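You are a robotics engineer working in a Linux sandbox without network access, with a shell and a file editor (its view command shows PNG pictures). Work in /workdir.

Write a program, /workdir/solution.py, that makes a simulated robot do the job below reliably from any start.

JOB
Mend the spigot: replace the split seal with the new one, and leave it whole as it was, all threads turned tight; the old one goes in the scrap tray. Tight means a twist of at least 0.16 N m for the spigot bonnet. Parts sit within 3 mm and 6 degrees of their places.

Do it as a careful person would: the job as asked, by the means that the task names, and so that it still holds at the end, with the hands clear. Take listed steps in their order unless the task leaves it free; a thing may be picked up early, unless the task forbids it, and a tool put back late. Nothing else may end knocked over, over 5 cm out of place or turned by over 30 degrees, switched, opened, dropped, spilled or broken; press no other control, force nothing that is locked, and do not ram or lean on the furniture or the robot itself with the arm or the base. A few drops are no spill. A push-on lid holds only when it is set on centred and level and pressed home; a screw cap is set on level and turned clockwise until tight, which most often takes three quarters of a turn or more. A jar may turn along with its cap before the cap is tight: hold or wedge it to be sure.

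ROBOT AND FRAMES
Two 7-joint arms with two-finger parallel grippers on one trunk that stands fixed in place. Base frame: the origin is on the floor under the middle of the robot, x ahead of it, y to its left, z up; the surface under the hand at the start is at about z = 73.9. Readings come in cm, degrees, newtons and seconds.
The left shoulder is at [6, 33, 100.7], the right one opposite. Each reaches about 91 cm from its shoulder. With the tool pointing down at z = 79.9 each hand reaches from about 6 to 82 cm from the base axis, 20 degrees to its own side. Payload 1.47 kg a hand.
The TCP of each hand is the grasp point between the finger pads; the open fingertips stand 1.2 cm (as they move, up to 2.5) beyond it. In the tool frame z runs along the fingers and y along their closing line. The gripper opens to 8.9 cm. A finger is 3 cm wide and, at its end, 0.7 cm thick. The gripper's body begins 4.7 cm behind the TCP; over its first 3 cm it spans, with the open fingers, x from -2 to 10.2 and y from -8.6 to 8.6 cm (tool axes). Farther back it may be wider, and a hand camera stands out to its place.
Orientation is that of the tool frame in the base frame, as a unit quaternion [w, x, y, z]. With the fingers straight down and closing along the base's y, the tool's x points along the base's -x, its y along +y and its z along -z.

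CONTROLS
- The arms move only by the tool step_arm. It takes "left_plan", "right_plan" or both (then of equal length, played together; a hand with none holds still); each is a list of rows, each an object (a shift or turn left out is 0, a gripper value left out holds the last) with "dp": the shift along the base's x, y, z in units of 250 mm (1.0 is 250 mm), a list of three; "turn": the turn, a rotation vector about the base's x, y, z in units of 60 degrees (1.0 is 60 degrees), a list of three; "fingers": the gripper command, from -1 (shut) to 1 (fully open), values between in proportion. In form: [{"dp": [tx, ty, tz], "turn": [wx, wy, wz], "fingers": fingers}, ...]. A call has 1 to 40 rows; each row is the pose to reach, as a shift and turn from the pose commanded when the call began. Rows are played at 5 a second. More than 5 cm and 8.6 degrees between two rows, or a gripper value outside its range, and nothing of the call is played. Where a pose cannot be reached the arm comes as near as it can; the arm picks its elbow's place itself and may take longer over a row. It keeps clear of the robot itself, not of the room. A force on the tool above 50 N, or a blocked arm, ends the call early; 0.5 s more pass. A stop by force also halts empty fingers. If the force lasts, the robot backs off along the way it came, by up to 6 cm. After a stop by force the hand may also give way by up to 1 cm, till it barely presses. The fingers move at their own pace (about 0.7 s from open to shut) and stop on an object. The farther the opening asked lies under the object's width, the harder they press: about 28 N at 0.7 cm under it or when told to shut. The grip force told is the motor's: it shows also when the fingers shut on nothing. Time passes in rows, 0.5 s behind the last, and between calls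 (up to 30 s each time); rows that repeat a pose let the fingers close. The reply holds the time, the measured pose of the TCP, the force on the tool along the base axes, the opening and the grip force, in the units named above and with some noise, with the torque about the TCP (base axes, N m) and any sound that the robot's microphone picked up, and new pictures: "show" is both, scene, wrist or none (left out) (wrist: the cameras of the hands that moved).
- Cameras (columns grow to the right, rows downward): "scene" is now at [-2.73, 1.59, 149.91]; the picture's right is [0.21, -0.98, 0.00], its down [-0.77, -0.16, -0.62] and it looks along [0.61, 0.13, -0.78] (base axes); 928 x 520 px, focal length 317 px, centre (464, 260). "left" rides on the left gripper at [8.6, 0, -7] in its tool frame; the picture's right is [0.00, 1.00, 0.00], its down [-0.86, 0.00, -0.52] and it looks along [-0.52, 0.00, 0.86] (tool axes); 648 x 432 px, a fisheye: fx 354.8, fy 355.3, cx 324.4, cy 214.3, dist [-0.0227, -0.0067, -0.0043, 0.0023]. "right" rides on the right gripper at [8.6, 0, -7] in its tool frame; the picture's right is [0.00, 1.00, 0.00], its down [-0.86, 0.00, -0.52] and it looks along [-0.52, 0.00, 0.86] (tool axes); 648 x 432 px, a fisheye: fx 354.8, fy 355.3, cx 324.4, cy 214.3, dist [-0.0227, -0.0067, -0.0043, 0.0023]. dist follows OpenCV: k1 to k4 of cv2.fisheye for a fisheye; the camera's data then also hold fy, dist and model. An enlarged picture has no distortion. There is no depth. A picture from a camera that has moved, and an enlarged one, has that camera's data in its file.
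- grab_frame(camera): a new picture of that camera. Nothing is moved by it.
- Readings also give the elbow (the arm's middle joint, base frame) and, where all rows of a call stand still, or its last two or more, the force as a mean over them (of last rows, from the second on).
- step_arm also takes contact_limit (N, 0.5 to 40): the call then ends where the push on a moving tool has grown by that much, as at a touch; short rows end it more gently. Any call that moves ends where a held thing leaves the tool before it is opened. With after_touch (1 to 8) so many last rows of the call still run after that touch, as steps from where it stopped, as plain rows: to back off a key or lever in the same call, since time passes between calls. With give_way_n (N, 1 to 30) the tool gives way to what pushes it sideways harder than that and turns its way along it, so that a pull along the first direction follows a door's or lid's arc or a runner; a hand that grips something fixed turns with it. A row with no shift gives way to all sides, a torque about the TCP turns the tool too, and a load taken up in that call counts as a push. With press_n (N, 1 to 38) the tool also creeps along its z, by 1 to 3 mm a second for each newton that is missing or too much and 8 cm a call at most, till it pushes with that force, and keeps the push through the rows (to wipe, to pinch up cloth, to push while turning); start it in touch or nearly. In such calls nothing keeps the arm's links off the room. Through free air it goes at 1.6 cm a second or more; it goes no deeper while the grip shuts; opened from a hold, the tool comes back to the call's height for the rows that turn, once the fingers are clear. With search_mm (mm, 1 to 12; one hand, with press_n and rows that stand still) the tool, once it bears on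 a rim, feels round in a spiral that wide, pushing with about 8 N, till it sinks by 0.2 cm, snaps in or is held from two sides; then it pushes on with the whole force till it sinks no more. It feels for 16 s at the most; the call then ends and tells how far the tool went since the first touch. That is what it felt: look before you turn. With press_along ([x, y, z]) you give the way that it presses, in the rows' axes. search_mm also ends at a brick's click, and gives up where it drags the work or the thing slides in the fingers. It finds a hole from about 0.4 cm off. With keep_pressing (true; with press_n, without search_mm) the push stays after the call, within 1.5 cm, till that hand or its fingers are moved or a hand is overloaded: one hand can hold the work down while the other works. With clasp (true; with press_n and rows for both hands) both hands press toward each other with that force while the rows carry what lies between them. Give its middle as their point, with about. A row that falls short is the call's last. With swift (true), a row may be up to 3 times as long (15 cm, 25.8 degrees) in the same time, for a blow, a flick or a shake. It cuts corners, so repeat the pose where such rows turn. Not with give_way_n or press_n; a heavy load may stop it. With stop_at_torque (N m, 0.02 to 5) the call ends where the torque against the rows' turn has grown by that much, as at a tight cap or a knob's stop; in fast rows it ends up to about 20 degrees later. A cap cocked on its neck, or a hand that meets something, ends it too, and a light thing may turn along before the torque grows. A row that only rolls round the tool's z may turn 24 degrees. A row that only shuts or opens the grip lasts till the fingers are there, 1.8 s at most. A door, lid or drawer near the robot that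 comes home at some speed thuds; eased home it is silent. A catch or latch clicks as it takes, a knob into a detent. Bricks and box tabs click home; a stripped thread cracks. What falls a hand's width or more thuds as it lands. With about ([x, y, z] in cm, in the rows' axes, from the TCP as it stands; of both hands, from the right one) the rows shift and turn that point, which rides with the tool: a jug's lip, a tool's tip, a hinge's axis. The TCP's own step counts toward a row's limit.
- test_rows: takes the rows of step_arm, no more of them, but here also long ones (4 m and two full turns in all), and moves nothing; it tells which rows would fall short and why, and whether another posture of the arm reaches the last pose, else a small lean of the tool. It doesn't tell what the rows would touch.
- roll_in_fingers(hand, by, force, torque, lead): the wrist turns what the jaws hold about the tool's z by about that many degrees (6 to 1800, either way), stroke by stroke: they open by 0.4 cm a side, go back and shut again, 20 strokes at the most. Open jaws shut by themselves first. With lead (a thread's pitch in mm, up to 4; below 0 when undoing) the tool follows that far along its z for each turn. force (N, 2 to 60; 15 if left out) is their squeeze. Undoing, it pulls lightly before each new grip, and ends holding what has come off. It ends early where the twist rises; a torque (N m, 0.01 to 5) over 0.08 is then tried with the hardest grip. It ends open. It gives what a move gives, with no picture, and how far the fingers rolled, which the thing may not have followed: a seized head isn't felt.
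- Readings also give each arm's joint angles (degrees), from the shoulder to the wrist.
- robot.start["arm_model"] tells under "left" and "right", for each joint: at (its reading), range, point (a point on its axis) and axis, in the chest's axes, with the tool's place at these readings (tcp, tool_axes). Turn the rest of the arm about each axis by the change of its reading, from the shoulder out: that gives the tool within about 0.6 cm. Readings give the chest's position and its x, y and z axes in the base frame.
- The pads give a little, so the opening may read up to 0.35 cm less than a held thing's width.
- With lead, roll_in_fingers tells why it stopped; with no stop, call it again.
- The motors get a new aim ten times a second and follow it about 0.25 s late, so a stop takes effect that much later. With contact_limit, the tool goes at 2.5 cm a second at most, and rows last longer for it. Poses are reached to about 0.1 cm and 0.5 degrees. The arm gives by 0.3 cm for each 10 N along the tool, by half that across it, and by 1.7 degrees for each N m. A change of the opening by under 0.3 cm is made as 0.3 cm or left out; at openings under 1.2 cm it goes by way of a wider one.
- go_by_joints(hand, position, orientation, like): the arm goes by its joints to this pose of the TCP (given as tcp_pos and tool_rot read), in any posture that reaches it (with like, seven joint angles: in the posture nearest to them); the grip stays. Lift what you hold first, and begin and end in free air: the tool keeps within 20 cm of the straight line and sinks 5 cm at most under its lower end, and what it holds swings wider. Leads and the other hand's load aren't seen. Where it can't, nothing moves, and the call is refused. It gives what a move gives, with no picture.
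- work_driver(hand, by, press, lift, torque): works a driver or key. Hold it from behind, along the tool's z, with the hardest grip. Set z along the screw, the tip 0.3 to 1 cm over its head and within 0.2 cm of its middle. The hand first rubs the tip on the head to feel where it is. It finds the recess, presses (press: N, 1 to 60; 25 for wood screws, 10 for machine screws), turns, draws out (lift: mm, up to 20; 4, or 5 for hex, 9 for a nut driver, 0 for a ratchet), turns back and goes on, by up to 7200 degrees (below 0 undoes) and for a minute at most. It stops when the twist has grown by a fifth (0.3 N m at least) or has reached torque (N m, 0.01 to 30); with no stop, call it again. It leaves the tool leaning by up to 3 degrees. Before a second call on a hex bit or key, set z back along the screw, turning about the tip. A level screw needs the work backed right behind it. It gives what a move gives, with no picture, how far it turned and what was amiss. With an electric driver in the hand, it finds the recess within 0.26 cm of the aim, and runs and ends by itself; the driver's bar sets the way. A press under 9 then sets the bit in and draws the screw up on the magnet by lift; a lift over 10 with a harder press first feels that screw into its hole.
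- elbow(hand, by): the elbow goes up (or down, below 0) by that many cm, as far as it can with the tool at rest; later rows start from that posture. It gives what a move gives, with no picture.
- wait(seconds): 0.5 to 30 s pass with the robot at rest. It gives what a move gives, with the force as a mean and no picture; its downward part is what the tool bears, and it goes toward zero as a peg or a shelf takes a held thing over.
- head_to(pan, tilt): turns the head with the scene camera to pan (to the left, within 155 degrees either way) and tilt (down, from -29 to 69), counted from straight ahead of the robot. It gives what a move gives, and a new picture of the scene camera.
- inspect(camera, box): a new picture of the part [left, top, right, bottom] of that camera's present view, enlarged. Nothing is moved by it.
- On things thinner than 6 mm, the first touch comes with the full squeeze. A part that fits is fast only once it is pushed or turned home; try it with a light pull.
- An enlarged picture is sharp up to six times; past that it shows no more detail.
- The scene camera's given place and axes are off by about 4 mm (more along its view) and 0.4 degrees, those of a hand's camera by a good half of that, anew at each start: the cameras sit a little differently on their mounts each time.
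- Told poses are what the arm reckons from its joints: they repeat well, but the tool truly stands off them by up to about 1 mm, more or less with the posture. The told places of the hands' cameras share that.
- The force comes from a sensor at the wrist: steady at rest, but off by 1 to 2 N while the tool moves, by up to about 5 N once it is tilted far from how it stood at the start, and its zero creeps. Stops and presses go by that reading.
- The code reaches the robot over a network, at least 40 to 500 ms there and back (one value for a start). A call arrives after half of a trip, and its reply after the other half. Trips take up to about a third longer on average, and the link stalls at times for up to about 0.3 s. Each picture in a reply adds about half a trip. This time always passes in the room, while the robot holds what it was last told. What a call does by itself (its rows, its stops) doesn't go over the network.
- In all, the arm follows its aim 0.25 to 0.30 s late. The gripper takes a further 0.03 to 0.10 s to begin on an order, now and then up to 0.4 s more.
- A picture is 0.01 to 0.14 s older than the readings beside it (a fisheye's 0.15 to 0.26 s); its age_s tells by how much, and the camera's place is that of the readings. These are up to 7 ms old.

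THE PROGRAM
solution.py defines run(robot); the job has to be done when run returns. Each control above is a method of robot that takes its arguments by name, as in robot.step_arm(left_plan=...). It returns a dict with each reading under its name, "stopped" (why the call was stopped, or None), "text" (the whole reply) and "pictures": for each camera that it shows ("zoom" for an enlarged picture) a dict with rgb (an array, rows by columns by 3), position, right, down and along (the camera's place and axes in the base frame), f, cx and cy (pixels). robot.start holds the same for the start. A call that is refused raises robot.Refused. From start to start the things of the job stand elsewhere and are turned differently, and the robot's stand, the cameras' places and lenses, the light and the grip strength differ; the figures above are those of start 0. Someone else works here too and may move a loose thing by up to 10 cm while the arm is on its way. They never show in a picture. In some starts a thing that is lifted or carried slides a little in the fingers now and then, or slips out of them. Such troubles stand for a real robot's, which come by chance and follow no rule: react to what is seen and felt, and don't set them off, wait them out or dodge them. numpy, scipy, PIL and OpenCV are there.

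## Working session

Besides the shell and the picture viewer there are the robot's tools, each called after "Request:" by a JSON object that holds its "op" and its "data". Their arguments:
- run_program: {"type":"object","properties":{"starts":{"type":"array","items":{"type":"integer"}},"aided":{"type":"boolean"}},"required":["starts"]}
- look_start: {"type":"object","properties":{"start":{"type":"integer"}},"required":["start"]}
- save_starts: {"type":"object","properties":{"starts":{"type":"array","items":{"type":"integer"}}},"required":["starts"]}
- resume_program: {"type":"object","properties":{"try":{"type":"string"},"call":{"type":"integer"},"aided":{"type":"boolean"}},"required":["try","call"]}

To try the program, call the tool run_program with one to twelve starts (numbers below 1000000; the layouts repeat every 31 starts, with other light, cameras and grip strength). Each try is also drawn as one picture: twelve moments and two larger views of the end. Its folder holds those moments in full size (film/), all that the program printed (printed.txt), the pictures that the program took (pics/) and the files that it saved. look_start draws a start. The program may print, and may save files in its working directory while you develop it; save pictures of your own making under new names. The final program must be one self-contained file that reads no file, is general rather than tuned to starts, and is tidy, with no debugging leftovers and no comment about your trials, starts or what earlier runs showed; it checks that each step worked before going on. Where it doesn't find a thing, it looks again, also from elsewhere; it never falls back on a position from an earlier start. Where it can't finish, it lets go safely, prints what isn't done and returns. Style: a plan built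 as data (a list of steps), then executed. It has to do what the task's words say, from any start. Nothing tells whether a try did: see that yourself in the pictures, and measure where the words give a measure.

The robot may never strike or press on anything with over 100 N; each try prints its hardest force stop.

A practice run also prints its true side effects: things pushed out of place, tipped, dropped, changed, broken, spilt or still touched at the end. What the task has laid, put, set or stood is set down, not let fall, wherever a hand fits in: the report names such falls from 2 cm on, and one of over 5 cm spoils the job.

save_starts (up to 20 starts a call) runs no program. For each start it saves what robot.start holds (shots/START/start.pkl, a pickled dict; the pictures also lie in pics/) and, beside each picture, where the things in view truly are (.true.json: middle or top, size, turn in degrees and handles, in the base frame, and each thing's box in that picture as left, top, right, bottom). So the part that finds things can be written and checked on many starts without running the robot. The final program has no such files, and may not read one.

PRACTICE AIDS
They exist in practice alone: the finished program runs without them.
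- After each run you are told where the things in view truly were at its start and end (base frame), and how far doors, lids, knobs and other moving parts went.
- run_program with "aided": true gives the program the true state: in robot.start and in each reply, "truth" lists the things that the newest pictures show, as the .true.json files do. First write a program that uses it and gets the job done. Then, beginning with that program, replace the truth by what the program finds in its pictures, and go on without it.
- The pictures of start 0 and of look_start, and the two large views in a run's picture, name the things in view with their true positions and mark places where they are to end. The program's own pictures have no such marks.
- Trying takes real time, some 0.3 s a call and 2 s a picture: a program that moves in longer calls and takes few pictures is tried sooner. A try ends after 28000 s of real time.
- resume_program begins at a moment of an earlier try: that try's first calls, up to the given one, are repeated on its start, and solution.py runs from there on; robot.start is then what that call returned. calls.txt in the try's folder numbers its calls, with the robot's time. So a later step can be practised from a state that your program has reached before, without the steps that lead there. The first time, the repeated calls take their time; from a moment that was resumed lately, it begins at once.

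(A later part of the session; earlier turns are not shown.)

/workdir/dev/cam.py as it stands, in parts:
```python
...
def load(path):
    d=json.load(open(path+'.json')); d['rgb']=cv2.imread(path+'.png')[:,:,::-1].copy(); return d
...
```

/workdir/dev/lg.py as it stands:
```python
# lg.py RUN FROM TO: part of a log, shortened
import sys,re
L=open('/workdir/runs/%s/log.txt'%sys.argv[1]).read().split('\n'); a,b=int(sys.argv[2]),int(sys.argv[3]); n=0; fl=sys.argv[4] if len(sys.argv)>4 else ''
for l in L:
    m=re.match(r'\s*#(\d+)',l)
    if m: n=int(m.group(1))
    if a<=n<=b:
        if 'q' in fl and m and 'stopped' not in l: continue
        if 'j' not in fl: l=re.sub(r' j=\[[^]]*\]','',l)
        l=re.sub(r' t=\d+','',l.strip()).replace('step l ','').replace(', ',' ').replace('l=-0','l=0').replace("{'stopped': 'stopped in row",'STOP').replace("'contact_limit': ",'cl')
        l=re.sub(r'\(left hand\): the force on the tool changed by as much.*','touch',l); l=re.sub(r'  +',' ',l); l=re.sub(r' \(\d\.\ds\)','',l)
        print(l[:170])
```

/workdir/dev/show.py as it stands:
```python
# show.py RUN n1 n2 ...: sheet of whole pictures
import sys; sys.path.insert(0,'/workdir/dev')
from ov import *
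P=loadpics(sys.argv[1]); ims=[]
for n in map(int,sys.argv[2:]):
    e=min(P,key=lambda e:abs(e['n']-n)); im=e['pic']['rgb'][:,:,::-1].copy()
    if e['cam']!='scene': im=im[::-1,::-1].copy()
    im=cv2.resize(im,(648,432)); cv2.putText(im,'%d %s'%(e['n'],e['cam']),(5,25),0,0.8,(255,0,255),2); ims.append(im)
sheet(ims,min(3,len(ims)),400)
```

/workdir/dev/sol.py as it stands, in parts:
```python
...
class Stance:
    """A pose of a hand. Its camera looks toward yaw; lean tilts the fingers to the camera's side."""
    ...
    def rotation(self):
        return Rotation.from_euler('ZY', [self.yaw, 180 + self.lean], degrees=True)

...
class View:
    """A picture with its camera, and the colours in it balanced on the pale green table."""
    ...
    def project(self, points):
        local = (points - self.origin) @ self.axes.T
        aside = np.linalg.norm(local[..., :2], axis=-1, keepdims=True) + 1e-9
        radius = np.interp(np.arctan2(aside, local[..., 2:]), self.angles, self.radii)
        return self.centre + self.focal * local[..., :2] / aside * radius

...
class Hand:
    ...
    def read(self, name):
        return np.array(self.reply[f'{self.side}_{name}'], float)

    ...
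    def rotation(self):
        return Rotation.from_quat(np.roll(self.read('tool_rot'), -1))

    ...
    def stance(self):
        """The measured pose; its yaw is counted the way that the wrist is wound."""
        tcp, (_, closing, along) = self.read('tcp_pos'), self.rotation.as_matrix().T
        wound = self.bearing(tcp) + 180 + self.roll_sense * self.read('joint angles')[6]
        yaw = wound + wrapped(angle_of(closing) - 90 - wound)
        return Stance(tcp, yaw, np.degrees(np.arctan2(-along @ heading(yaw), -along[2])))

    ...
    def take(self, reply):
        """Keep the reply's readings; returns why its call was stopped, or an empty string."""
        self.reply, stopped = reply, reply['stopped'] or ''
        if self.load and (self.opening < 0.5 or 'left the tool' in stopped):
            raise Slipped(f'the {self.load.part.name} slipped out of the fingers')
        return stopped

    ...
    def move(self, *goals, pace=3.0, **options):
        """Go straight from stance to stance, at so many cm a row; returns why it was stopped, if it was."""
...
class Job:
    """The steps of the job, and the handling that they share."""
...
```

```bash
cd /workdir; sed -n 940,1465p dev/sol.py
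```

```text
            self.cross(hand, Stance(hand.rest, stance.yaw + hand.bearing(hand.rest) - hand.bearing(stance.tcp)))

    def travel(self, hand, goal, opening=None):
        """Bring the hand to the stance, and check that it got there."""
        for other in self.hands:
            if other is not hand:
                self.withdraw(other)
        if opening and abs(hand.opening - opening) > 0.3:
            hand.open_to(opening)
        if not hand.load:
            hand.raise_elbow()
        self.cross(hand, goal)
        hand.settle(goal)
        if hand.misses(goal) > 0.5:
            hand.untangle()
            self.cross(hand, goal)
            hand.settle(goal)
        if hand.misses(goal) > 0.5:
            raise hand.snag(goal, f'the {hand.side} hand cannot get to where it has to')

    def views_around(self, point):
        """Pictures from ever more places, for as long as they are asked for."""
        yield self.look()
        for ahead, left in ((0, 0), (-8, 22), (-8, -22), (-20, 0), (-8, -42), (-8, 42)):
            place = np.array([point[0] + ahead, point[1] + left, TABLE + 27])
            hand = min(self.hands, key=lambda hand: apart(hand.shoulder, place) - 12 * (hand is self.main))
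            distance, bearing = apart(place, hand.shoulder), hand.bearing(place)
            place += (np.clip(distance, 46, 58) - distance) * heading(bearing)
            for turn in (45, 135, 225, 315):
                self.travel(hand, Stance(place, bearing + turn), FULL_OPENING)
                yield self.look(hand)
            self.withdraw(hand)
            pan, tilt = angle_of(place), np.degrees(np.arctan2(75, np.hypot(*place[:2])))
            self.robot.head_to(pan=float(pan), tilt=float(tilt))
            yield self.look()

    # -- finding, taking and setting down loose parts

    def grip_choices(self, part, pose, yaw=WORK_YAW):
        """The ways to take a loose part, each with whether it gets the part on to where it is needed."""
        floor = TABLE + NECK if self.bench.perched(pose) else self.bench.floor(pose.at(part.waist), 2.5)
        for (stance, width, by_top), hand in product(grips(part, pose, floor), self.hands):
            held = stance.to_tool(pose)
            after = replace(stance, lean=resting_lean(held, stance.lean)).from_tool(held)
            if part is OLD_SEAL:
                helps = apart(hand.shoulder, self.bench.tray.base) < 76
            else:
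                helps = (by_top and hand is self.main) or after.axis[2] > pose.axis[2] + 0.5
            cost = abs(wrapped(stance.yaw - yaw)) / 120 + abs(stance.lean) / 25 + 3 * abs(held.axis[1])
            cost += (hand is not self.main) + 1.5 * (not by_top) + DEAD_END * (not helps)
            yield Choice(cost, hand, stance, width, max(6.5, TABLE + 12 - stance.tcp[2]), by_top), helps

    def choose_grip(self, part, pose, yaw=WORK_YAW):
        """The best grip with room to spare, or else one for a tight corner; or None."""
        bench, points = self.bench, part.surface(pose).reshape(-1, 3)
        obstacles = bench.obstacles(without=part)
        roomy = [choice for choice, _ in self.grip_choices(part, pose, yaw)]
        for choices in roomy, (tight for choice in roomy for tight in choice.squeezed_in(pose)):
            grip = cheapest([choice for choice in choices if bench.perched(pose)
                             or not bench.overhung(points + choice.beside.tcp - choice.stance.tcp).any()], obstacles)
            if grip:
                return grip
        return None

    def guesses(self, part, last, aloft):
        """Where a loose part may be: first where it was last, then wherever a picture shows its like."""
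        yield last
        if apart(last.base, aloft.base) < 8:
            yield aloft
        for view in self.views_around(last.base):
            for place in sorted(self.bench.places_of(view, part), key=lambda place: apart(place, last.base)):
                if apart(place, last.base) < 45:
                    yield Pose(place, UP)

    def recognise(self, hand, part, last):
        """The pose of a loose part as the hand sees it from where it is, or None."""
        pose = self.bench.recognise(self.look(hand), part, last)
        if pose:
            self.bench.loose[part] = pose
        return pose

    def locate(self, part):
        """Find a loose part, and return its pose as seen from close by."""
        last, aloft, tried = self.bench.loose[part], self.bench.seated(part, 3), []
        for hand in self.hands:
            if apart(hand.stance.tcp, last.base) < 7 and self.recognise(hand, part, last):
                return self.bench.loose[part]
        for guess in self.guesses(part, last, aloft):
            looks = sum(np.linalg.norm(guess.base - place) < 4 for place in tried)
            tried.append(guess.base)
            yaw = WORK_YAW + 110 * looks
            grip = looks < 3 and (self.choose_grip(part, guess, yaw) or self.choose_grip(part, aloft, yaw))
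            if grip:
                self.travel(grip.hand, grip.hover, grip.opening)
                if self.recognise(grip.hand, part, guess):
                    return self.bench.loose[part]
        raise Missing(f'the {part.name} is nowhere to be seen')

    def still_there(self, hand, part, pose):
        """Does the hand see the part in this pose?"""
        view = hand.look()
        now, _ = view.fit(part, pose, 0.7 * np.eye(3)[:2])
        return view.coverage(part, now) > 0.5 and apart(now.base, pose.base) < 0.45

    def close_on(self, part, pose, grip):
        """From above the part, go down round it and shut the fingers; check that they hold it."""
        hand, above = grip.hand, grip.hand.stance
        hand.tare()
        hand.move(grip.beside, grip.stance, pace=0.8, contact_limit=6)
        if hand.misses(grip.stance) < 0.6 and (self.bench.perched(pose) or self.still_there(hand, part, pose)):
            hand.open_to(0)
            least, most = (grip.width - 0.45, grip.width + 0.3) if grip.plain else (0.7, grip.opening - 0.3)
            if least < hand.opening < most:
                hand.load = Load(part, centred(part, hand.stance.to_tool(pose)), hand.opening, grip.stance.lean)
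                return
            hand.open_to(grip.opening)
        hand.move(grip.beside.level_at(hand.stance.tcp[2]), above, pace=1.5)
        raise hand.snag(grip.stance, f'the {part.name} was not where the fingers went')

    def approach(self, part):
        """Bring a hand over a loose part; returns the part's pose and the grip to take it in."""
        pose = self.locate(part)
        for _ in range(5):
            grip = self.choose_grip(part, pose)
            if grip is None:
                raise Setback(f'no hand can get at the {part.name}')
            self.travel(grip.hand, grip.hover, grip.opening)
            before, pose = pose, self.recognise(grip.hand, part, pose)
            if pose is None:
                raise grip.hand.snag(grip.stance, f'the {part.name} is no longer where it was')
            shift, slack = pose.at(part.waist) - before.at(part.waist), 3 if self.bench.perched(pose) else 1
            if np.linalg.norm(shift) < 0.6 * slack and np.linalg.norm(pose.axis - before.axis) < 0.2 * slack:
                return pose, replace(grip, stance=grip.stance.shifted(shift), plain=grip.plain and pose.axis[2] == 1)
        raise Setback(f'the {part.name} offers no sure grip')

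    def pick(self, part):
        """Take a loose part in the best grip that it offers; returns the hand that holds it."""
        pose, grip = self.approach(part)
        hand = grip.hand
        hand.settle(grip.hover)
        self.close_on(part, pose, grip)
        del self.bench.loose[part]
        if not grip.plain:  # should the part come to lie here again, this grip did not help
            hand.snags.append(grip.stance)
        if self.bench.perched(pose):
            self.pull_off(hand)
        elif grip.plain:
            hand.load.seen, _ = hand.fit_load(hand.look(), hand.load.pose)
        else:
            hand.move(grip.stance.shifted(0.3 * UP), grip.beside.shifted(0.3 * UP), grip.beside.shifted(3 * UP), pace=1)
        return hand

    def placing(self, hand, spot, yaw, lean):
        """The stance in which the held part, or else a finger, just touches down at the spot."""
        part, stance = hand.load.part, Stance(np.zeros(3), yaw, lean)
        pose = stance.from_tool(hand.load.pose)
        below = max(-part.surface(pose)[..., 2].min(), stance.overhang)
        return stance.shifted(spot - pose.at(part.length / 2)).level_at(self.bench.floor(spot) + below)

    def choose_spot(self, hand, toward):
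        """A bare spot nearby for the held part, where it will offer a grip that gets it on."""
        now, load, obstacles = hand.stance, hand.load, self.bench.obstacles()

        def leads_on(choice):
            pose = choice.stance.from_tool(load.pose)
            if pose.upright:
                return True
            grip = cheapest([grip for grip, helps in self.grip_choices(load.part, pose) if helps], obstacles)
            return grip and grip.cost < DEAD_END

        def awkwardness(spot, room):
            behind = max((spot - self.bench.spigot) @ self.bench.pipe + 6, 0)
            return apart(spot, now.tcp) / 6 + apart(spot, toward) / 10 + 0.6 * max(6.5 - room, 0) + behind / 4

        spots = sorted(((awkwardness(spot, room), spot) for spot, room in self.bench.free_spots()
                        if 47 < apart(spot, self.main.shoulder) < 63 and apart(spot, hand.shoulder) < 66),
                       key=lambda pair: pair[0])
        choices, lean = [], resting_lean(load.pose, load.lean)
        for (cost, spot), turn in product(spots[:60], np.arange(0, 360, 30.0)):
            stance = hand.unwound(self.placing(hand, spot, now.yaw + turn, lean))
            pointing = stance.from_tool(load.pose).axis @ heading(self.main.bearing(spot))
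            cost += abs(stance.yaw - now.yaw) / 60 + 4 * abs(pointing)
            choices.append(Choice(cost, hand, stance, hand.opening))
        return cheapest(choices, obstacles, leads_on)

    def choose_tray_stance(self, hand):
        """A way to set the held part down in the middle of the tray, or None."""
        now, lean, choices = hand.stance, resting_lean(hand.load.pose, hand.load.lean), []
        for turn, tilt in product(np.arange(0, 360, 15.0), (0, 12, 20, 27, 34)):
            stance = hand.unwound(self.placing(hand, self.bench.tray.base, now.yaw + turn, lean + tilt))
            choices.append(Choice(tilt / 10 + abs(stance.yaw - now.yaw) / 120, hand, stance, hand.opening))
        return cheapest(choices, self.bench.obstacles())

    def set_down(self, hand, choose):
        """Carry the held part to the place chosen, look again, lower it till it touches and let it go."""
        for looks in range(4):
            choice = choose()
            if choice is None:
                return False
            arrived = looks and hand.misses(choice.hover) < 2.5
            self.travel(hand, choice.hover)
            if arrived:
                break
            self.look(hand)
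        touched = (hand.move(choice.stance.shifted(1.2 * UP), pace=0.8, contact_limit=4)
                   or hand.move(choice.stance.shifted(-2.5 * UP), pace=0.2, contact_limit=3))
        sag, hand.load.sag = hand.load.sag, hand.stance.tcp[2] - choice.stance.tcp[2]
        slid = abs(hand.load.sag - sag) < 0.5  # the same early touch at two places is no obstacle
        if not touched or (hand.load.sag > 1.8 and not slid):
            hand.move(choice.hover)
            raise hand.snag(choice.stance, f'the {hand.load.part.name} did not touch down where it should')
        self.let_go(hand, 7)
        return True

    def let_go(self, hand, rise):
        self.bench.loose[hand.load.part] = hand.stance.from_tool(hand.load.pose)
        hand.release()
        hand.move(hand.stance.shifted(rise * UP), pace=1.5)

    def put_by(self, hand, toward):
        if not self.set_down(hand, lambda: self.choose_spot(hand, toward)):
            raise Setback(f'there is no room to set the {hand.load.part.name} down')

    def holder(self):
        return next((hand for hand in self.hands if hand.load), None)

    def fetch(self, part):
        """Get the part upright into the main hand; stand it up or bring it nearer first if need be."""
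        for _ in range(6):
            hand = self.holder() or self.pick(part)
            if hand is self.main and hand.load.seen:
                return hand
            self.put_by(hand, self.bench.middle)
        raise Setback(f'the {part.name} cannot be brought upright')

    def after_slip(self):
        """Let the fallen part come to rest, and note where to look for it."""
        hand = self.holder()
        part, hand.load = hand.load.part, None
        self.bench.loose[part] = Pose(np.array([*hand.stance.tcp[:2], TABLE]), UP)
        hand.open_to(FULL_OPENING / 2 + part.radius)
        self.robot.wait(seconds=1.5)

    # -- at the spigot

    def over_spigot(self, height, yaw=WORK_YAW):
        return Stance(self.bench.spigot + height * UP, yaw)

    def gauge(self, part):
        """Look at a part on the spigot, from other sides too if need be; returns its pose or None."""
        found = None
        for yaw in WORK_YAW + np.array([0, 75, 150]):
            stance = self.over_spigot(part.seat + part.length + 3.5, yaw)
            self.travel(self.main, stance, max(part.width + 2.6, 4.5))
            found = self.bench.on_spigot(self.look(self.main), part) or found
            if self.bench.is_seated(part, found):
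                break
        return found

    def pull_off(self, hand):
        """Draw the held part straight up till it is loose."""
        loose_at = hand.stance.tcp[2] + 1.7
        for _ in range(15):
            if hand.force[2] < -42:
                break
            hand.nudge(0.5 * UP + hand.force * [0.015, 0.015, 0])
            if hand.stance.tcp[2] > loose_at and hand.force[2] > -4:
                return
        hand.ease()
        raise Setback(f'the {hand.load.part.name} does not come off')

    def aligned(self, hand, height):
        """The stance that has the held part upright on the spigot's axis, its base at this height."""
        stance = Stance(np.zeros(3), WORK_YAW, resting_lean(hand.load.pose, 0))
        return stance.shifted(self.bench.spigot + height * UP - stance.from_tool(hand.load.pose).base)

    def lower_on(self, part, first, last):
        """Fetch the part and lower it over what begins at the first height, down to the last."""
        hand = self.fetch(part)
        self.travel(hand, self.aligned(hand, first + 1.8))
        hand.follow_slide()
        hand.tare()
        hand.settle(self.aligned(hand, first + 1), within=0.1)
        goal = self.aligned(hand, last)
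        hand.move(goal.shifted(-0.6 * UP), pace=0.3, contact_limit=4)
        if hand.stance.tcp[2] > goal.tcp[2] + 0.35:
            hand.play([{}] * 5, press_n=9, search_mm=5)
        if hand.stance.tcp[2] > goal.tcp[2] + 0.35:
            hand.ease()
            hand.load.seen = None
            raise Setback(f'the {part.name} does not go on')
        return hand

    def push_home(self, hand, z):
        """Push straight down till the TCP is at this level and stops, or the force is at its limit."""
        for _ in range(30):
            before, force = hand.stance.tcp[2], hand.force
            if force[2] > HARDEST_PUSH - 2:
                break
            if hand.nudge(force * [0.015, 0.015, 0] - min(0.4, (HARDEST_PUSH - force[2]) / 20) * UP):
                break
            if before - 0.05 < hand.stance.tcp[2] < z + 0.15 and force[2] > 15:
                break
        hand.ease()

    def count_as_fitted(self, part):
        del self.bench.loose[part]
        self.bench.fitted.append(part)

    # -- the steps

    def survey(self):
        """Find the spigot, the tray and the new seal."""
        bench, views = self.bench, [View(picture) for picture in self.robot.start['pictures'].values()]
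        for view in views:
            bench.notice(view)
        for view in self.views_around(55 * heading(0.0)):
            views.append(view)
            bonnet = bench.find_upright(views, CLOSED, TABLE + CLOSED.seat)
            seal = bench.find_upright(views, NEW_SEAL, TABLE)
            if bonnet and seal and bench.tray:
                bench.spigot = np.array([*bonnet.base[:2], TABLE])
                bench.loose[NEW_SEAL] = seal
                work = 0.9 * bench.spigot + 0.1 * bench.middle
                self.main = min(self.hands, key=lambda hand: apart(hand.shoulder, work))
                return
        raise Missing('the spigot, the tray and the new seal are not all to be seen')

    def measure(self):
        """Look at the bonnet from all sides: that fixes the spigot's axis and the camera's mount."""
        bench, hand = self.bench, self.main
        bearing, high = hand.bearing(bench.spigot), CLOSED.seat + CLOSED.length + 4
        self.travel(hand, self.over_spigot(high + 2, bearing + 45).shifted(-5 * heading(bearing)), FULL_OPENING)
        bonnet = bench.find_upright([self.look(hand)], CLOSED, TABLE + CLOSED.seat)
        if bonnet is None:
            raise Setback('the bonnet is not seen from close by')
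        bench.spigot = np.array([*bonnet.base[:2], TABLE])

        stances = [self.over_spigot(high, bearing + turn) for turn in (45, 135, 225, 315)]
        rows, sides, views = [np.diag([0, 0, 4, 4, 4, 4, 4, 4])], [np.zeros(8)], []
        for stance in stances + [self.over_spigot(high - 5.5)]:
            self.travel(hand, stance)
            view = self.look(hand)
            pose, sharpness = view.fit(CLOSED, bench.seated(CLOSED), view.axes * [[0.9], [0.9], [1.2]])
            if sharpness < 0.5:
                raise Setback('the bonnet does not show clearly')
            lever = view.axes @ (pose.at(4.0) - view.origin)
            weight = np.array([30, 30, 8])
            rows.append(np.c_[view.axes[:, :2], -np.eye(3), np.radians(np.cross(np.eye(3), lever))] * weight[:, None])
            sides.append(view.axes @ (pose.base - bench.seated(CLOSED).base) * weight)
            views.append(view)
        errors = np.linalg.lstsq(np.vstack(rows), np.concatenate(sides), rcond=None)[0]
        bench.spigot = bench.spigot + [*errors[:2], 0]
        bench.pipe = bench.find_pipe(views)
        hand.mount = hand.mount + errors[2:]

    def back_off_thread(self, hand):
        """Unscrew the bonnet that is between the fingers, and lift it off."""
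        for call in range(6):
            if 'come off' in hand.roll(-1800, force=30 if call < 3 else 55):
                break
        else:
            hand.open_to(FULL_OPENING)
            raise Setback('the bonnet does not come off its thread')
        hand.load = Load(BONNET, Pose(BONNET.hold * UP, -UP), hand.opening, 0)
        self.bench.fitted = [part for part in self.bench.fitted if part is not BONNET]
        self.bench.loose.pop(BONNET, None)

    def grip_fitted(self, part):
        pose = self.gauge(part)
        if pose is None:
            raise Setback(f'the {part.name} is not seen on the spigot')
        grip = Choice(0, self.main, self.over_spigot(pose.base[2] - TABLE + part.hold), part.width, plain=True)
        self.travel(self.main, grip.stance.level_at(self.main.stance.tcp[2]))
        self.close_on(part, Pose(grip.stance.tcp - part.hold * UP, UP), grip)

    def unscrew(self):
        if BONNET in self.bench.fitted:
            self.grip_fitted(BONNET)
            self.main.load = None
            self.back_off_thread(self.main)

    def draw_out(self, part):
        if part in self.bench.fitted:
            self.grip_fitted(part)
            self.bench.fitted.remove(part)
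        if self.main.load:
            self.pull_off(self.main)

    def set_aside(self, part):
        for _ in range(3):
            if self.holder():
                self.put_by(self.holder(), self.bench.middle)
            if not self.bench.perched(self.locate(part)):
                return
            self.pick(part)
        raise Setback(f'the {part.name} is still on the spigot')

    def scrap(self, part):
        for _ in range(4):
            hand = self.holder()
            if hand and not self.set_down(hand, lambda: self.choose_tray_stance(hand)):
                self.put_by(hand, self.bench.tray.base)
            pose = self.locate(part)
            if self.bench.in_tray(pose.at(part.length / 2), -1) and pose.base[2] < TABLE + 5:
                return
            self.pick(part)
        raise Setback(f'the {part.name} is not in the tray')

    def fit_seal(self, part):
        hand = self.lower_on(part, NECK, NECK - 0.6)
        self.push_home(hand, self.aligned(hand, part.seat).tcp[2])
        self.let_go(hand, 2.2)
        for _ in range(3):
            pose = self.gauge(part)
            if self.bench.is_seated(part, pose):
                return self.count_as_fitted(part)
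            if pose is None or pose.base[2] > TABLE + NECK - 0.3:
                break
            self.travel(hand, self.over_spigot(NECK + part.length + FINGER_TIP + 1))
            hand.open_to(0)
            hand.tare()
            home = self.over_spigot(part.seat + part.length + FINGER_TIP)
            hand.move(home, pace=0.3, contact_limit=4)
            self.push_home(hand, home.tcp[2])
            hand.move(hand.stance.shifted(2 * UP))
        raise Setback(f'the {part.name} is not home in its seat')

    def fit_stem(self, part):
        hand = self.lower_on(part, NEW_SEAL.seat + NEW_SEAL.length, part.seat)
        hand.ease()
        self.let_go(hand, 5)
        if not self.bench.is_seated(part, self.gauge(part)):
            raise Setback(f'the {part.name} does not stand in its place')
        self.count_as_fitted(part)

    def screw_on(self):
        hand = self.lower_on(BONNET, STEM.seat + STEM.length, NECK - 0.2)
        hand.load = None
        self.bench.loose[BONNET] = self.bench.seated(BONNET, 1)
        tight = any('torque asked' in hand.roll(1800, force=30, torque=TIGHTEN_TO) for _ in range(4))
        pose = self.gauge(BONNET)
        if tight and self.bench.is_seated(BONNET, pose):
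            return self.count_as_fitted(BONNET)
        if pose and pose.base[2] < TABLE + NECK - 0.35:
            self.grip_fitted(BONNET)
            hand.load = None
            self.back_off_thread(hand)
        raise Setback('the bonnet did not run down its thread')

    def prove_tight(self):
        """Twist the bonnet once more by hand, and read what it bears."""
        hand = self.main
        self.grip_fitted(BONNET)
        hand.load = None
        for _ in range(20):
            hand.play([{'turn': [0, 0, -1 / 60]}] * 3)
            if hand.torque[2] > 0.8 * TIGHTEN_TO:
                break
        borne = hand.torque[2]
        hand.release()
        if borne < 1.25 * TIGHT:
            hand.roll(720, force=40, torque=TIGHTEN_TO)
            raise Setback('the bonnet was not tight yet')

    def stand_clear(self):
        hand = self.holder()
        if hand:
            self.put_by(hand, self.bench.middle)
        for hand in self.hands:
            self.withdraw(hand)

    def carry_out(self, action, *arguments):
        """Do a step, again after each setback; returns why it could not be done, or None."""
        trouble = None
        for _ in range(ATTEMPTS):
            try:
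                action(self, *arguments)
                return None
            except Missing as error:
                return str(error)
            except (Setback, self.robot.Refused, ValueError, cv2.error) as error:
                trouble = str(error)
                print(f'Setback: {trouble}.')
                if isinstance(error, Slipped):
                    self.after_slip()
        return trouble


@dataclass(frozen=True)
class Step:
    words: str
    action: callable
    arguments: tuple = ()
    needed: bool = True     # whether the later steps depend on it


PLAN = [
    Step('find the spigot, the tray and the new seal', Job.survey),
    Step('measure the spigot', Job.measure),
    Step('unscrew the bonnet', Job.unscrew),
    Step('set the bonnet aside', Job.set_aside, (BONNET,)),
    Step('lift the stem out', Job.draw_out, (STEM,)),
    Step('set the stem aside', Job.set_aside, (STEM,)),
    Step('pull the split seal out', Job.draw_out, (OLD_SEAL,)),
    Step('put the split seal in the scrap tray', Job.scrap, (OLD_SEAL,), needed=False),
    Step('push the new seal home', Job.fit_seal, (NEW_SEAL,)),
    Step('put the stem back', Job.fit_stem, (STEM,)),
    Step('screw the bonnet on', Job.screw_on),
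    Step('check that the bonnet is tight', Job.prove_tight),
]


def run(robot):
    job, undone = Job(robot), []
    for number, step in enumerate(PLAN):
        trouble = job.carry_out(step.action, *step.arguments)
        if trouble:
            undone.append(f'{step.words} ({trouble})')
            if step.needed:
                undone += [later.words for later in PLAN[number + 1:]]
                break
    trouble = job.carry_out(Job.stand_clear)
    if trouble:
        undone.append(f'clear the hands ({trouble})')
    print('Not done: ' + '; '.join(undone) + '.' if undone else 'The spigot is mended.')
```

```bash
cd /workdir; ls runs | tail -12; python dev/lg.py 030_start313 262 282 2>&1 | cut -c1-260 | head -60
```

```text
029_start302
029_start303
029_start304
029_start305
030_start26
030_start302
030_start311
030_start312
030_start313
030_start314
030_start315
030_start316
#262 step r p=[47.95 -45.05 105.95] y=110 l=0 F=[-0.2 -0.1 0.3] T=0.00 o=7.01
#263 step r p=[47.93 -45.0 105.92] y=110 l=0 F=[0.0 0.1 0.1] T=-0.01 o=7.01
#264 p=[47.98 44.99 106.0] y=120 l=0 F=[-0.2 -0.7 -0.6] T=-0.02 o=7.01
#265 p=[57.29 26.68 88.62] y=270 l=0 F=[-0.2 -0.6 -0.3] T=-0.02 o=7.01
#266 p=[58.16 24.95 86.01] y=285 l=0 F=[-0.2 -0.5 0.0] T=-0.01 o=7.01
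#268 look left
score 0.78 next 0.58 least 0.60
score 0.78 next 0.58 least 0.38
= recognise bonnet P([58.08 24.78 74.45] [0. 0. 1.]) err [-0.02 -0.02 -0.08] tilt 0
#269 p=[58.09 24.83 85.91] y=285 l=0 F=[0.0 -0.4 -0.4] T=-0.02 o=7.01
> close_on bonnet P([58.08 24.78 74.45] [0. 0. 1.]) C(4.9 left S([58.08 24.78 77.9 ] y285 l0) w4.4)
#270 p=[58.17 24.73 80.77] y=285 l=0 F=[0.3 -0.3 0.2] T=-0.02 o=7.01 {cl6} STOP 9 touch
#271 p=[57.96 24.82 85.91] y=286 l=0 F=[-0.3 -0.4 -0.1] T=-0.02 o=7.01
!! close_on Setback the bonnet was not where the fingers went
> screw_on
> lower_on bonnet 15.00 8.85
> fetch bonnet
> pick bonnet
> locate bonnet
#273 look left
score 0.77 next 0.57 least 0.60
score 0.77 next 0.57 least 0.38
= recognise bonnet P([58.07 24.78 74.45] [0. 0. 1.]) err [-0.03 -0.02 -0.08] tilt 0
= locate P([58.07 24.78 74.45] [0. 0. 1.]) err [-0.03 -0.02 -0.08] tilt 0
= choose_grip bonnet C(8.7 left S([58.07 24.78 77.9 ] y285 l0) w4.4)
#274 p=[58.08 24.85 86.04] y=285 l=0 F=[-0.2 -0.6 -0.3] T=-0.02 o=7.01
#276 look left
score 0.78 next 0.58 least 0.60
score 0.78 next 0.58 least 0.38
= recognise bonnet P([58.06 24.78 74.45] [0. 0. 1.]) err [-0.04 -0.02 -0.08] tilt 0
> close_on bonnet P([58.06 24.78 74.45] [0. 0. 1.]) C(8.7 left S([58.06 24.78 77.9 ] y285 l0) w4.4)
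#277 p=[58.1 24.73 80.76] y=285 l=0 F=[-0.1 -0.4 0.9] T=-0.02 o=7.01 {cl6} STOP 9 touch
#278 p=[58.06 24.83 86.07] y=285 l=0 F=[-0.3 -0.1 -0.2] T=-0.02 o=7.01
!! close_on Setback the bonnet was not where the fingers went
> screw_on
> lower_on bonnet 15.00 8.85
> fetch bonnet
> pick bonnet
> locate bonnet
#280 look left
score 0.78 next 0.58 least 0.60
score 0.78 next 0.58 least 0.38
= recognise bonnet P([58.09 24.78 74.45] [0. 0. 1.]) err [-0.01 -0.02 -0.08] tilt 0
= locate P([58.09 24.78 74.45] [0. 0. 1.]) err [-0.01 -0.02 -0.08] tilt 0
= choose_grip bonnet C(11.4 left S([57.81 25.26 78.11] y300 l-28) w4.4)
#281 p=[57.83 25.32 85.95] y=300 l=-28 F=[0.0 -0.3 0.1] T=0.00 o=7.01
```

```bash
cd /workdir; cat > /tmp/unused.py <<'E'
import ast,re,collections
src=open('dev/sol.py').read()
t=ast.parse(src)
defs=[]
for n in ast.walk(t):
    if isinstance(n,(ast.FunctionDef,ast.ClassDef)): defs.append(n.name)
for n in t.body:
    if isinstance(n,ast.Assign):
        for x in n.targets:
            if isinstance(x,ast.Name): defs.append(x.id)
    if isinstance(n,(ast.Import,ast.ImportFrom)):
        for a in n.names: defs.append(a.asname or a.name)
for n in ast.walk(t):
    if isinstance(n,ast.ClassDef):
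        for b in n.body:
            if isinstance(b,ast.AnnAssign): defs.append(b.target.id)
    if isinstance(n,ast.Attribute) and isinstance(n.ctx,ast.Store): defs.append(n.attr)
words=collections.Counter(re.findall(r'\w+',src))
print([d for d in set(defs) if words[d]<2])
for f in ast.walk(t):
    if isinstance(f,ast.FunctionDef):
        st=set();ld=set()
        for n in ast.walk(f):
            if isinstance(n,ast.Name):
                (st if isinstance(n.ctx,ast.Store) else ld).add(n.id)
        args={a.arg for a in f.args.args}-{'self'}
        u=(st|args)-ld-{'_'}
        if u: print(f.name,u)
print(max(len(l) for l in src.splitlines()))
print([l for l in src.splitlines() if re.search(r'\b(trial|start \d|earlier run|debug|TODO|truth|open\()',l)])
E
python /tmp/unused.py
```

```text
[]
120
[]
```

```bash
cd /workdir; grep -n -m5 -E "measure|spigot" runs/030_start313/log.txt | cut -c1-220; grep -n -E "pipe" runs/030_start313/log.txt | head -3 | cut -c1-200; python dev/lg.py 030_start313 232 262 2>&1 | cut -c1-200 | head -70; python dev/show.py 030_start313 268 280
```

```text
5:> measure
30:      = on_spigot bonnet P([59.98 20.   81.91] [0. 0. 1.]) err [-0.02  0.   -0.02] tilt 0 (0.1s)
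64:      = on_spigot stem P([59.95 20.   82.75] [0. 0. 1.]) err [-0.05  0.   -0.05] tilt 0 (0.1s)
101:      = on_spigot split seal P([59.99 20.   80.56] [0. 0. 1.]) err [-0.01  0.   -0.05] tilt 0 (0.1s)
247:    = on_spigot new seal P([60.02 20.   80.59] [0. 0. 1.]) err [-0.08  0.   -0.02] tilt 0 (0.1s)
572:END 327 calls; spigot [59.97 20.   74.  ] pipe [ 1.   -0.04  0.  ] mount [-0.22  0.19 -0.05  0.07 -0.07 -0.  ] tray P([59.5   5.21 74.  ] [-0.16  0.99  0.  ])
#232 wait l p=[59.95 19.99 94.25] y=90 l=0 F=[0.0 -0.4 -0.4] T=-0.02 o=6.59 {'seconds': 1.5}
> screw_on
> lower_on bonnet 15.00 8.85
> fetch bonnet
> pick bonnet
> locate bonnet
#234 look left
score 0.42 next 0.41 least 0.60
score 0.42 next 0.41 least 0.38
= recognise bonnet P([60.87 26.29 76.19] [-1. 0.08 0. ]) err [ 0.31 1.69 -0.81] tilt 0
= locate P([60.87 26.29 76.19] [-1. 0.08 0. ]) err [ 0.31 1.69 -0.81] tilt 0
= choose_grip bonnet C(13.4 right S([57.22 26.58 77.22] y176 l62) w4.4)
#235 p=[47.98 44.97 106.02] y=119 l=0 F=[0.2 -0.6 -0.4] T=-0.02 o=6.59
#236 step r p=[48.01 -44.98 106.02] y=303 l=0 F=[-0.1 0.4 0.1] T=-0.02 o=7.01
#237 step r p=[52.83 -7.49 96.45] y=236 l=0 F=[0.1 0.1 0.1] T=-0.02 o=7.01
#238 step r p=[55.9 17.34 91.14] y=192 l=0 F=[0.0 -0.1 0.2] T=-0.02 o=7.01
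#239 step r p=[57.25 26.56 86.05] y=175 l=62 F=[-0.8 -0.2 0.1] T=0.01 o=7.01
#241 look right
score 0.73 next 0.54 least 0.60
score 0.73 next 0.54 least 0.38
= recognise bonnet P([58.15 24.95 74.45] [0. 0. 1.]) err [ 0.05 0.15 -0.08] tilt 0
= choose_grip bonnet C(4.9 left S([58.15 24.95 77.9 ] y285 l0) w4.4)
#242 step r p=[57.22 26.42 92.92] y=175 l=33 F=[-0.6 0.4 0.2] T=-0.06 o=7.01
#243 step r p=[57.15 26.37 92.97] y=175 l=33 F=[-0.2 0.2 0.3] T=-0.04 o=7.01
#244 step r p=[57.05 26.31 92.9] y=176 l=32 F=[-0.4 0.2 0.5] T=-0.03 o=7.01
#245 step r p=[56.97 26.28 92.9] y=176 l=32 F=[-0.4 0.3 0.2] T=-0.04 o=7.01
#246 step r p=[56.98 26.13 92.82] y=175 l=32 F=[0.4 0.2 1.0] T=-0.04 o=7.01
#247 step r p=[56.82 26.2 92.83] y=176 l=31 F=[-0.5 -0.1 0.4] T=0.00 o=7.01
#248 step r p=[56.82 26.17 92.83] y=176 l=31 F=[-0.4 0.4 0.4] T=-0.05 o=7.01
#249 step r p=[56.84 26.01 92.77] y=176 l=30 F=[-0.4 0.1 0.2] T=-0.03 o=7.01
#250 step r p=[56.71 25.92 92.75] y=176 l=30 F=[-0.4 0.3 0.1] T=-0.05 o=7.01
#251 step r p=[56.71 25.83 92.78] y=176 l=29 F=[-0.4 0.2 0.4] T=-0.04 o=7.01
#252 step r p=[56.61 25.73 92.82] y=176 l=29 F=[-0.5 0.3 0.3] T=-0.04 o=7.01
#253 step r p=[56.5 25.64 92.75] y=176 l=28 F=[-0.4 0.1 0.2] T=-0.03 o=7.01
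#254 step r p=[56.43 25.6 92.77] y=176 l=27 F=[-0.4 0.0 0.3] T=-0.02 o=7.01
#255 step r p=[56.43 25.51 92.76] y=176 l=27 F=[-0.5 0.1 0.4] T=-0.02 o=7.01
#256 step r p=[56.42 25.51 92.79] y=176 l=27 F=[-0.4 0.1 0.3] T=-0.04 o=7.01
#257 step r p=[56.37 25.42 92.78] y=176 l=27 F=[-0.4 0.2 0.3] T=-0.02 o=7.01
#258 step r p=[56.27 25.35 92.74] y=176 l=26 F=[-0.3 0.4 0.6] T=-0.04 o=7.01
#259 step r p=[56.28 25.27 92.77] y=176 l=26 F=[-0.4 0.1 0.5] T=-0.02 o=7.01
#260 step r p=[56.2 25.17 92.74] y=176 l=26 F=[-0.3 0.2 0.3] T=-0.02 o=7.01
#261 step r p=[56.15 25.09 92.86] y=176 l=25 F=[-0.3 -0.2 0.4] T=0.00 o=7.01
#262 step r p=[47.95 -45.05 105.95] y=110 l=0 F=[-0.2 -0.1 0.3] T=0.00 o=7.01
```

View /tmp/a.png

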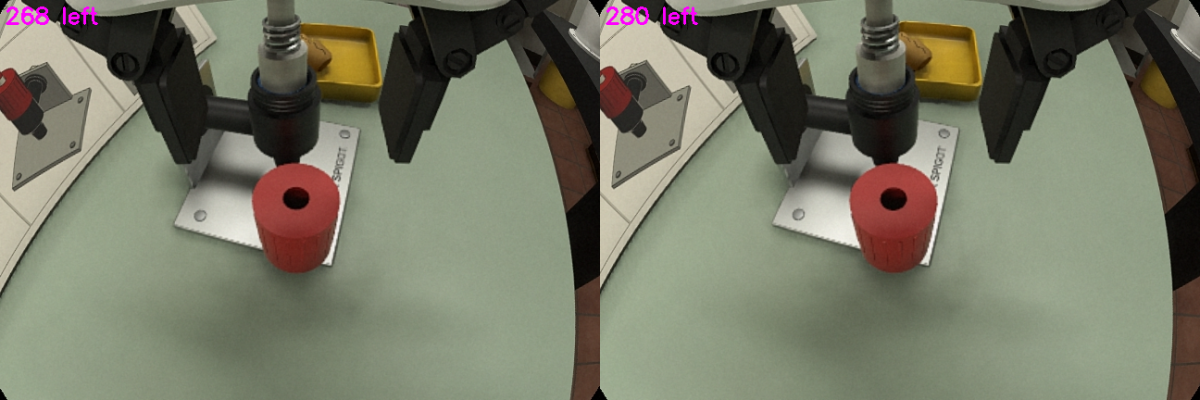

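```bash
cd /workdir; ls runs/030_start313 runs/030_start313/film; ls start0/pics; python - <<'E'
import json
print(open('start0/pics/000_scene.json').read()[:900])
E
```

```text
runs/030_start313:
calls.txt
film
film.png
log.txt
pics
pics.pkl
printed.txt
solution.py

runs/030_start313/film:
00_0s.png
01_20s.png
02_43s.png
03_153s.png
04_195s.png
05_246s.png
06_291s.png
07_361s.png
08_451s.png
09_556s.png
10_651s.png
11_822s.png
000_left.json
000_left.png
000_right.json
000_right.png
000_scene.json
000_scene.png
{"position": [-2.73, 1.59, 149.91], "right": [0.2077, -0.9782, 0.0], "down": [-0.7659, -0.1626, -0.6221], "along": [0.6085, 0.1292, -0.783], "f": 316.8, "cx": 464.0, "cy": 260.0, "age_s": 0.108}
```

View /workdir/start0/pics/000_scene.png

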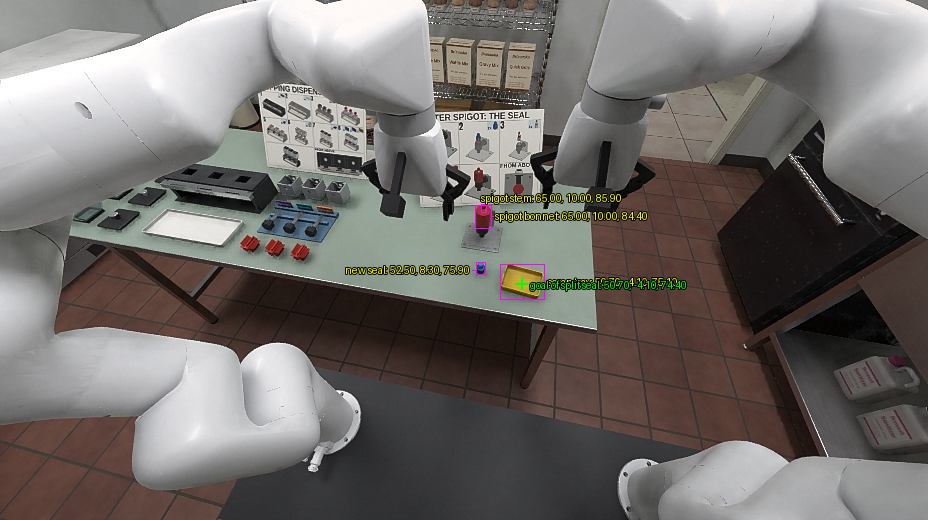

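View /workdir/runs/030_start313/film.png

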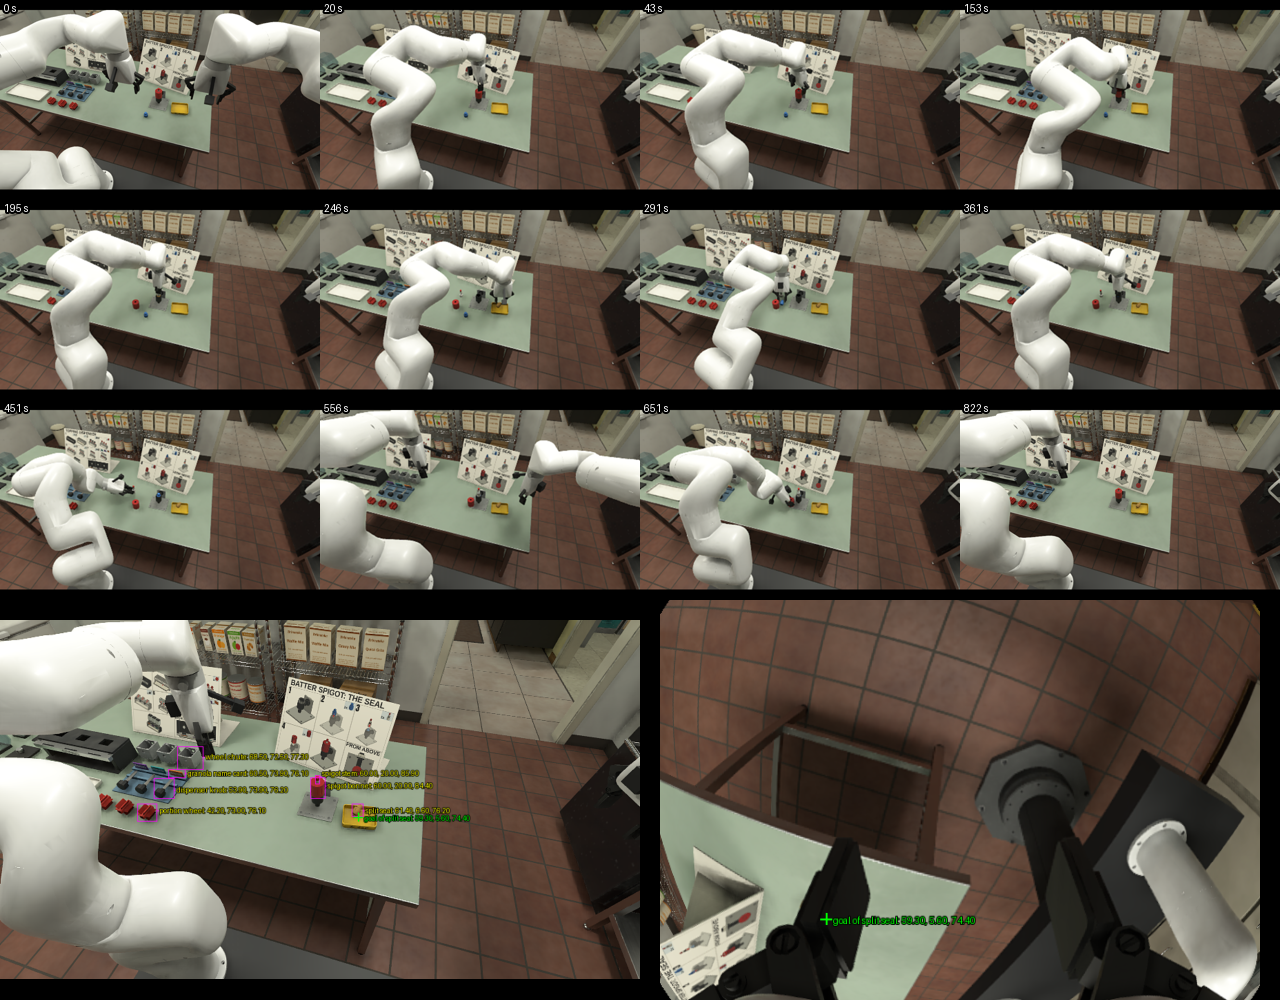

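```bash
cd /workdir; ls runs/030_start313/pics | grep scene | head -20; grep -n -E "^(269|270|271|277) " runs/030_start313/calls.txt | cut -c1-400; sed -n 268,272p runs/030_start313/calls.txt | cut -c1-300
```

```text
000_scene.json
000_scene.png
001_scene.json
001_scene.png
269:269 618.0 s step_arm
270:270 621.5 s step_arm
271:271 623.6 s step_arm
277:277 632.9 s step_arm
268 616.1 s grab_frame
269 618.0 s step_arm
270 621.5 s step_arm
271 623.6 s step_arm
272 624.9 s wait
```

```bash
cd /workdir; cp dev/sol.py dev/sol_v8.py; cp dev/sol.py solution.py; cat >> solution.py <<'E'


def run(robot):
    import pickle
    job = Job(robot)
    left, right = job.hands
    out = []
    left.move(Stance(np.array([45.0, 12, 100]), 180))
    right.move(Stance(np.array([45.0, -25, 116]), 180))
    left.move(Stance(np.array([45.0, 12, 100]), 105))
    for lean in (0, ):
        left.take(robot.wait(seconds=0.5))
        pic = robot.inspect(camera='scene', box=[364, 100, 564, 300])['pictures']['zoom']
        out.append((pic, left.stance.tcp, left.rotation.as_matrix(), left.opening))
    left.move(Stance(np.array([48.0, 10, 100]), 180))
    right.move(Stance(np.array([45.0, -25, 116]), 90))
    right.move(Stance(np.array([48.0, -14, 108]), 90, 55))
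    right.take(robot.wait(seconds=0.5))
    left.take(robot.wait(seconds=0.5))
    pic = robot.grab_frame(camera='right')['pictures']['right']
    out.append((pic, left.stance.tcp, left.rotation.as_matrix(), left.opening))
    pickle.dump(out, open('side.pkl', 'wb'))
E
```

```text
(no output)
```

Request:
{"op": "run_program", "data": {"starts": [0]}}

```text
start 0: the program ran to its end; ended at 25 s after 13 calls; force stops 0; side effects: none; picture: runs/031_start0/film.png
truly, at the start (base frame, cm): new seal middle [52.5, 8.3, 75.9], turned -60.0 degrees; spigot stem middle [65.0, 10.0, 85.9], turned -90.0 degrees; spigot bonnet middle [65.0, 10.0, 84.4], turned -90.0 degrees; scrap top [50.7, -4.1, 74.4], turned 83.0 degrees; scrap tray middle [50.7, -4.1, 75.1], turned 83.0 degrees
truly, at the end (base frame, cm): new seal middle [52.5, 8.3, 75.9], turned -60.0 degrees; spigot stem middle [65.0, 10.0, 85.9], turned -90.0 degrees; spigot bonnet middle [65.0, 10.0, 84.4], turned -90.0 degrees; scrap top [50.7, -4.1, 74.4], turned 83.0 degrees; scrap tray middle [50.7, -4.1, 75.1], turned 83.0 degrees
```

```bash
cd /workdir; cat > /tmp/side.py <<'E'
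import sys,pickle,itertools
sys.path.insert(0,'dev')
from sol import *
out=pickle.load(open('runs/031_start0/side.pkl','rb'))
ims=[]
for pic,tcp,R,op in out:
    v=View(pic); im=cv2.resize(np.ascontiguousarray(pic['rgb'][...,::-1]),None,fx=1,fy=1)
    s=700/im.shape[0]; im=cv2.resize(im,None,fx=s,fy=s,interpolation=cv2.INTER_CUBIC)
    for x in (-5.2,-3.7,0,3.7):
        p=v.project(tcp+np.array([[x,0,z] for z in np.linspace(-4,-19,16)])@R.T)*s
        cv2.polylines(im,[p.round().astype(np.int32)],False,(0,0,255) if x==-5.2 else (0,255,0),1)
    for z in (-4,-8,-12,-19):
        p=v.project(tcp+np.array([[x,0,z] for x in np.linspace(-6,6,16)])@R.T)*s
        cv2.polylines(im,[p.round().astype(np.int32)],False,(255,0,0),1)
    ims.append(im)
cv2.imwrite('/tmp/a.png',np.hstack(ims))
E
python /tmp/side.py
```

```text
(no output)
```

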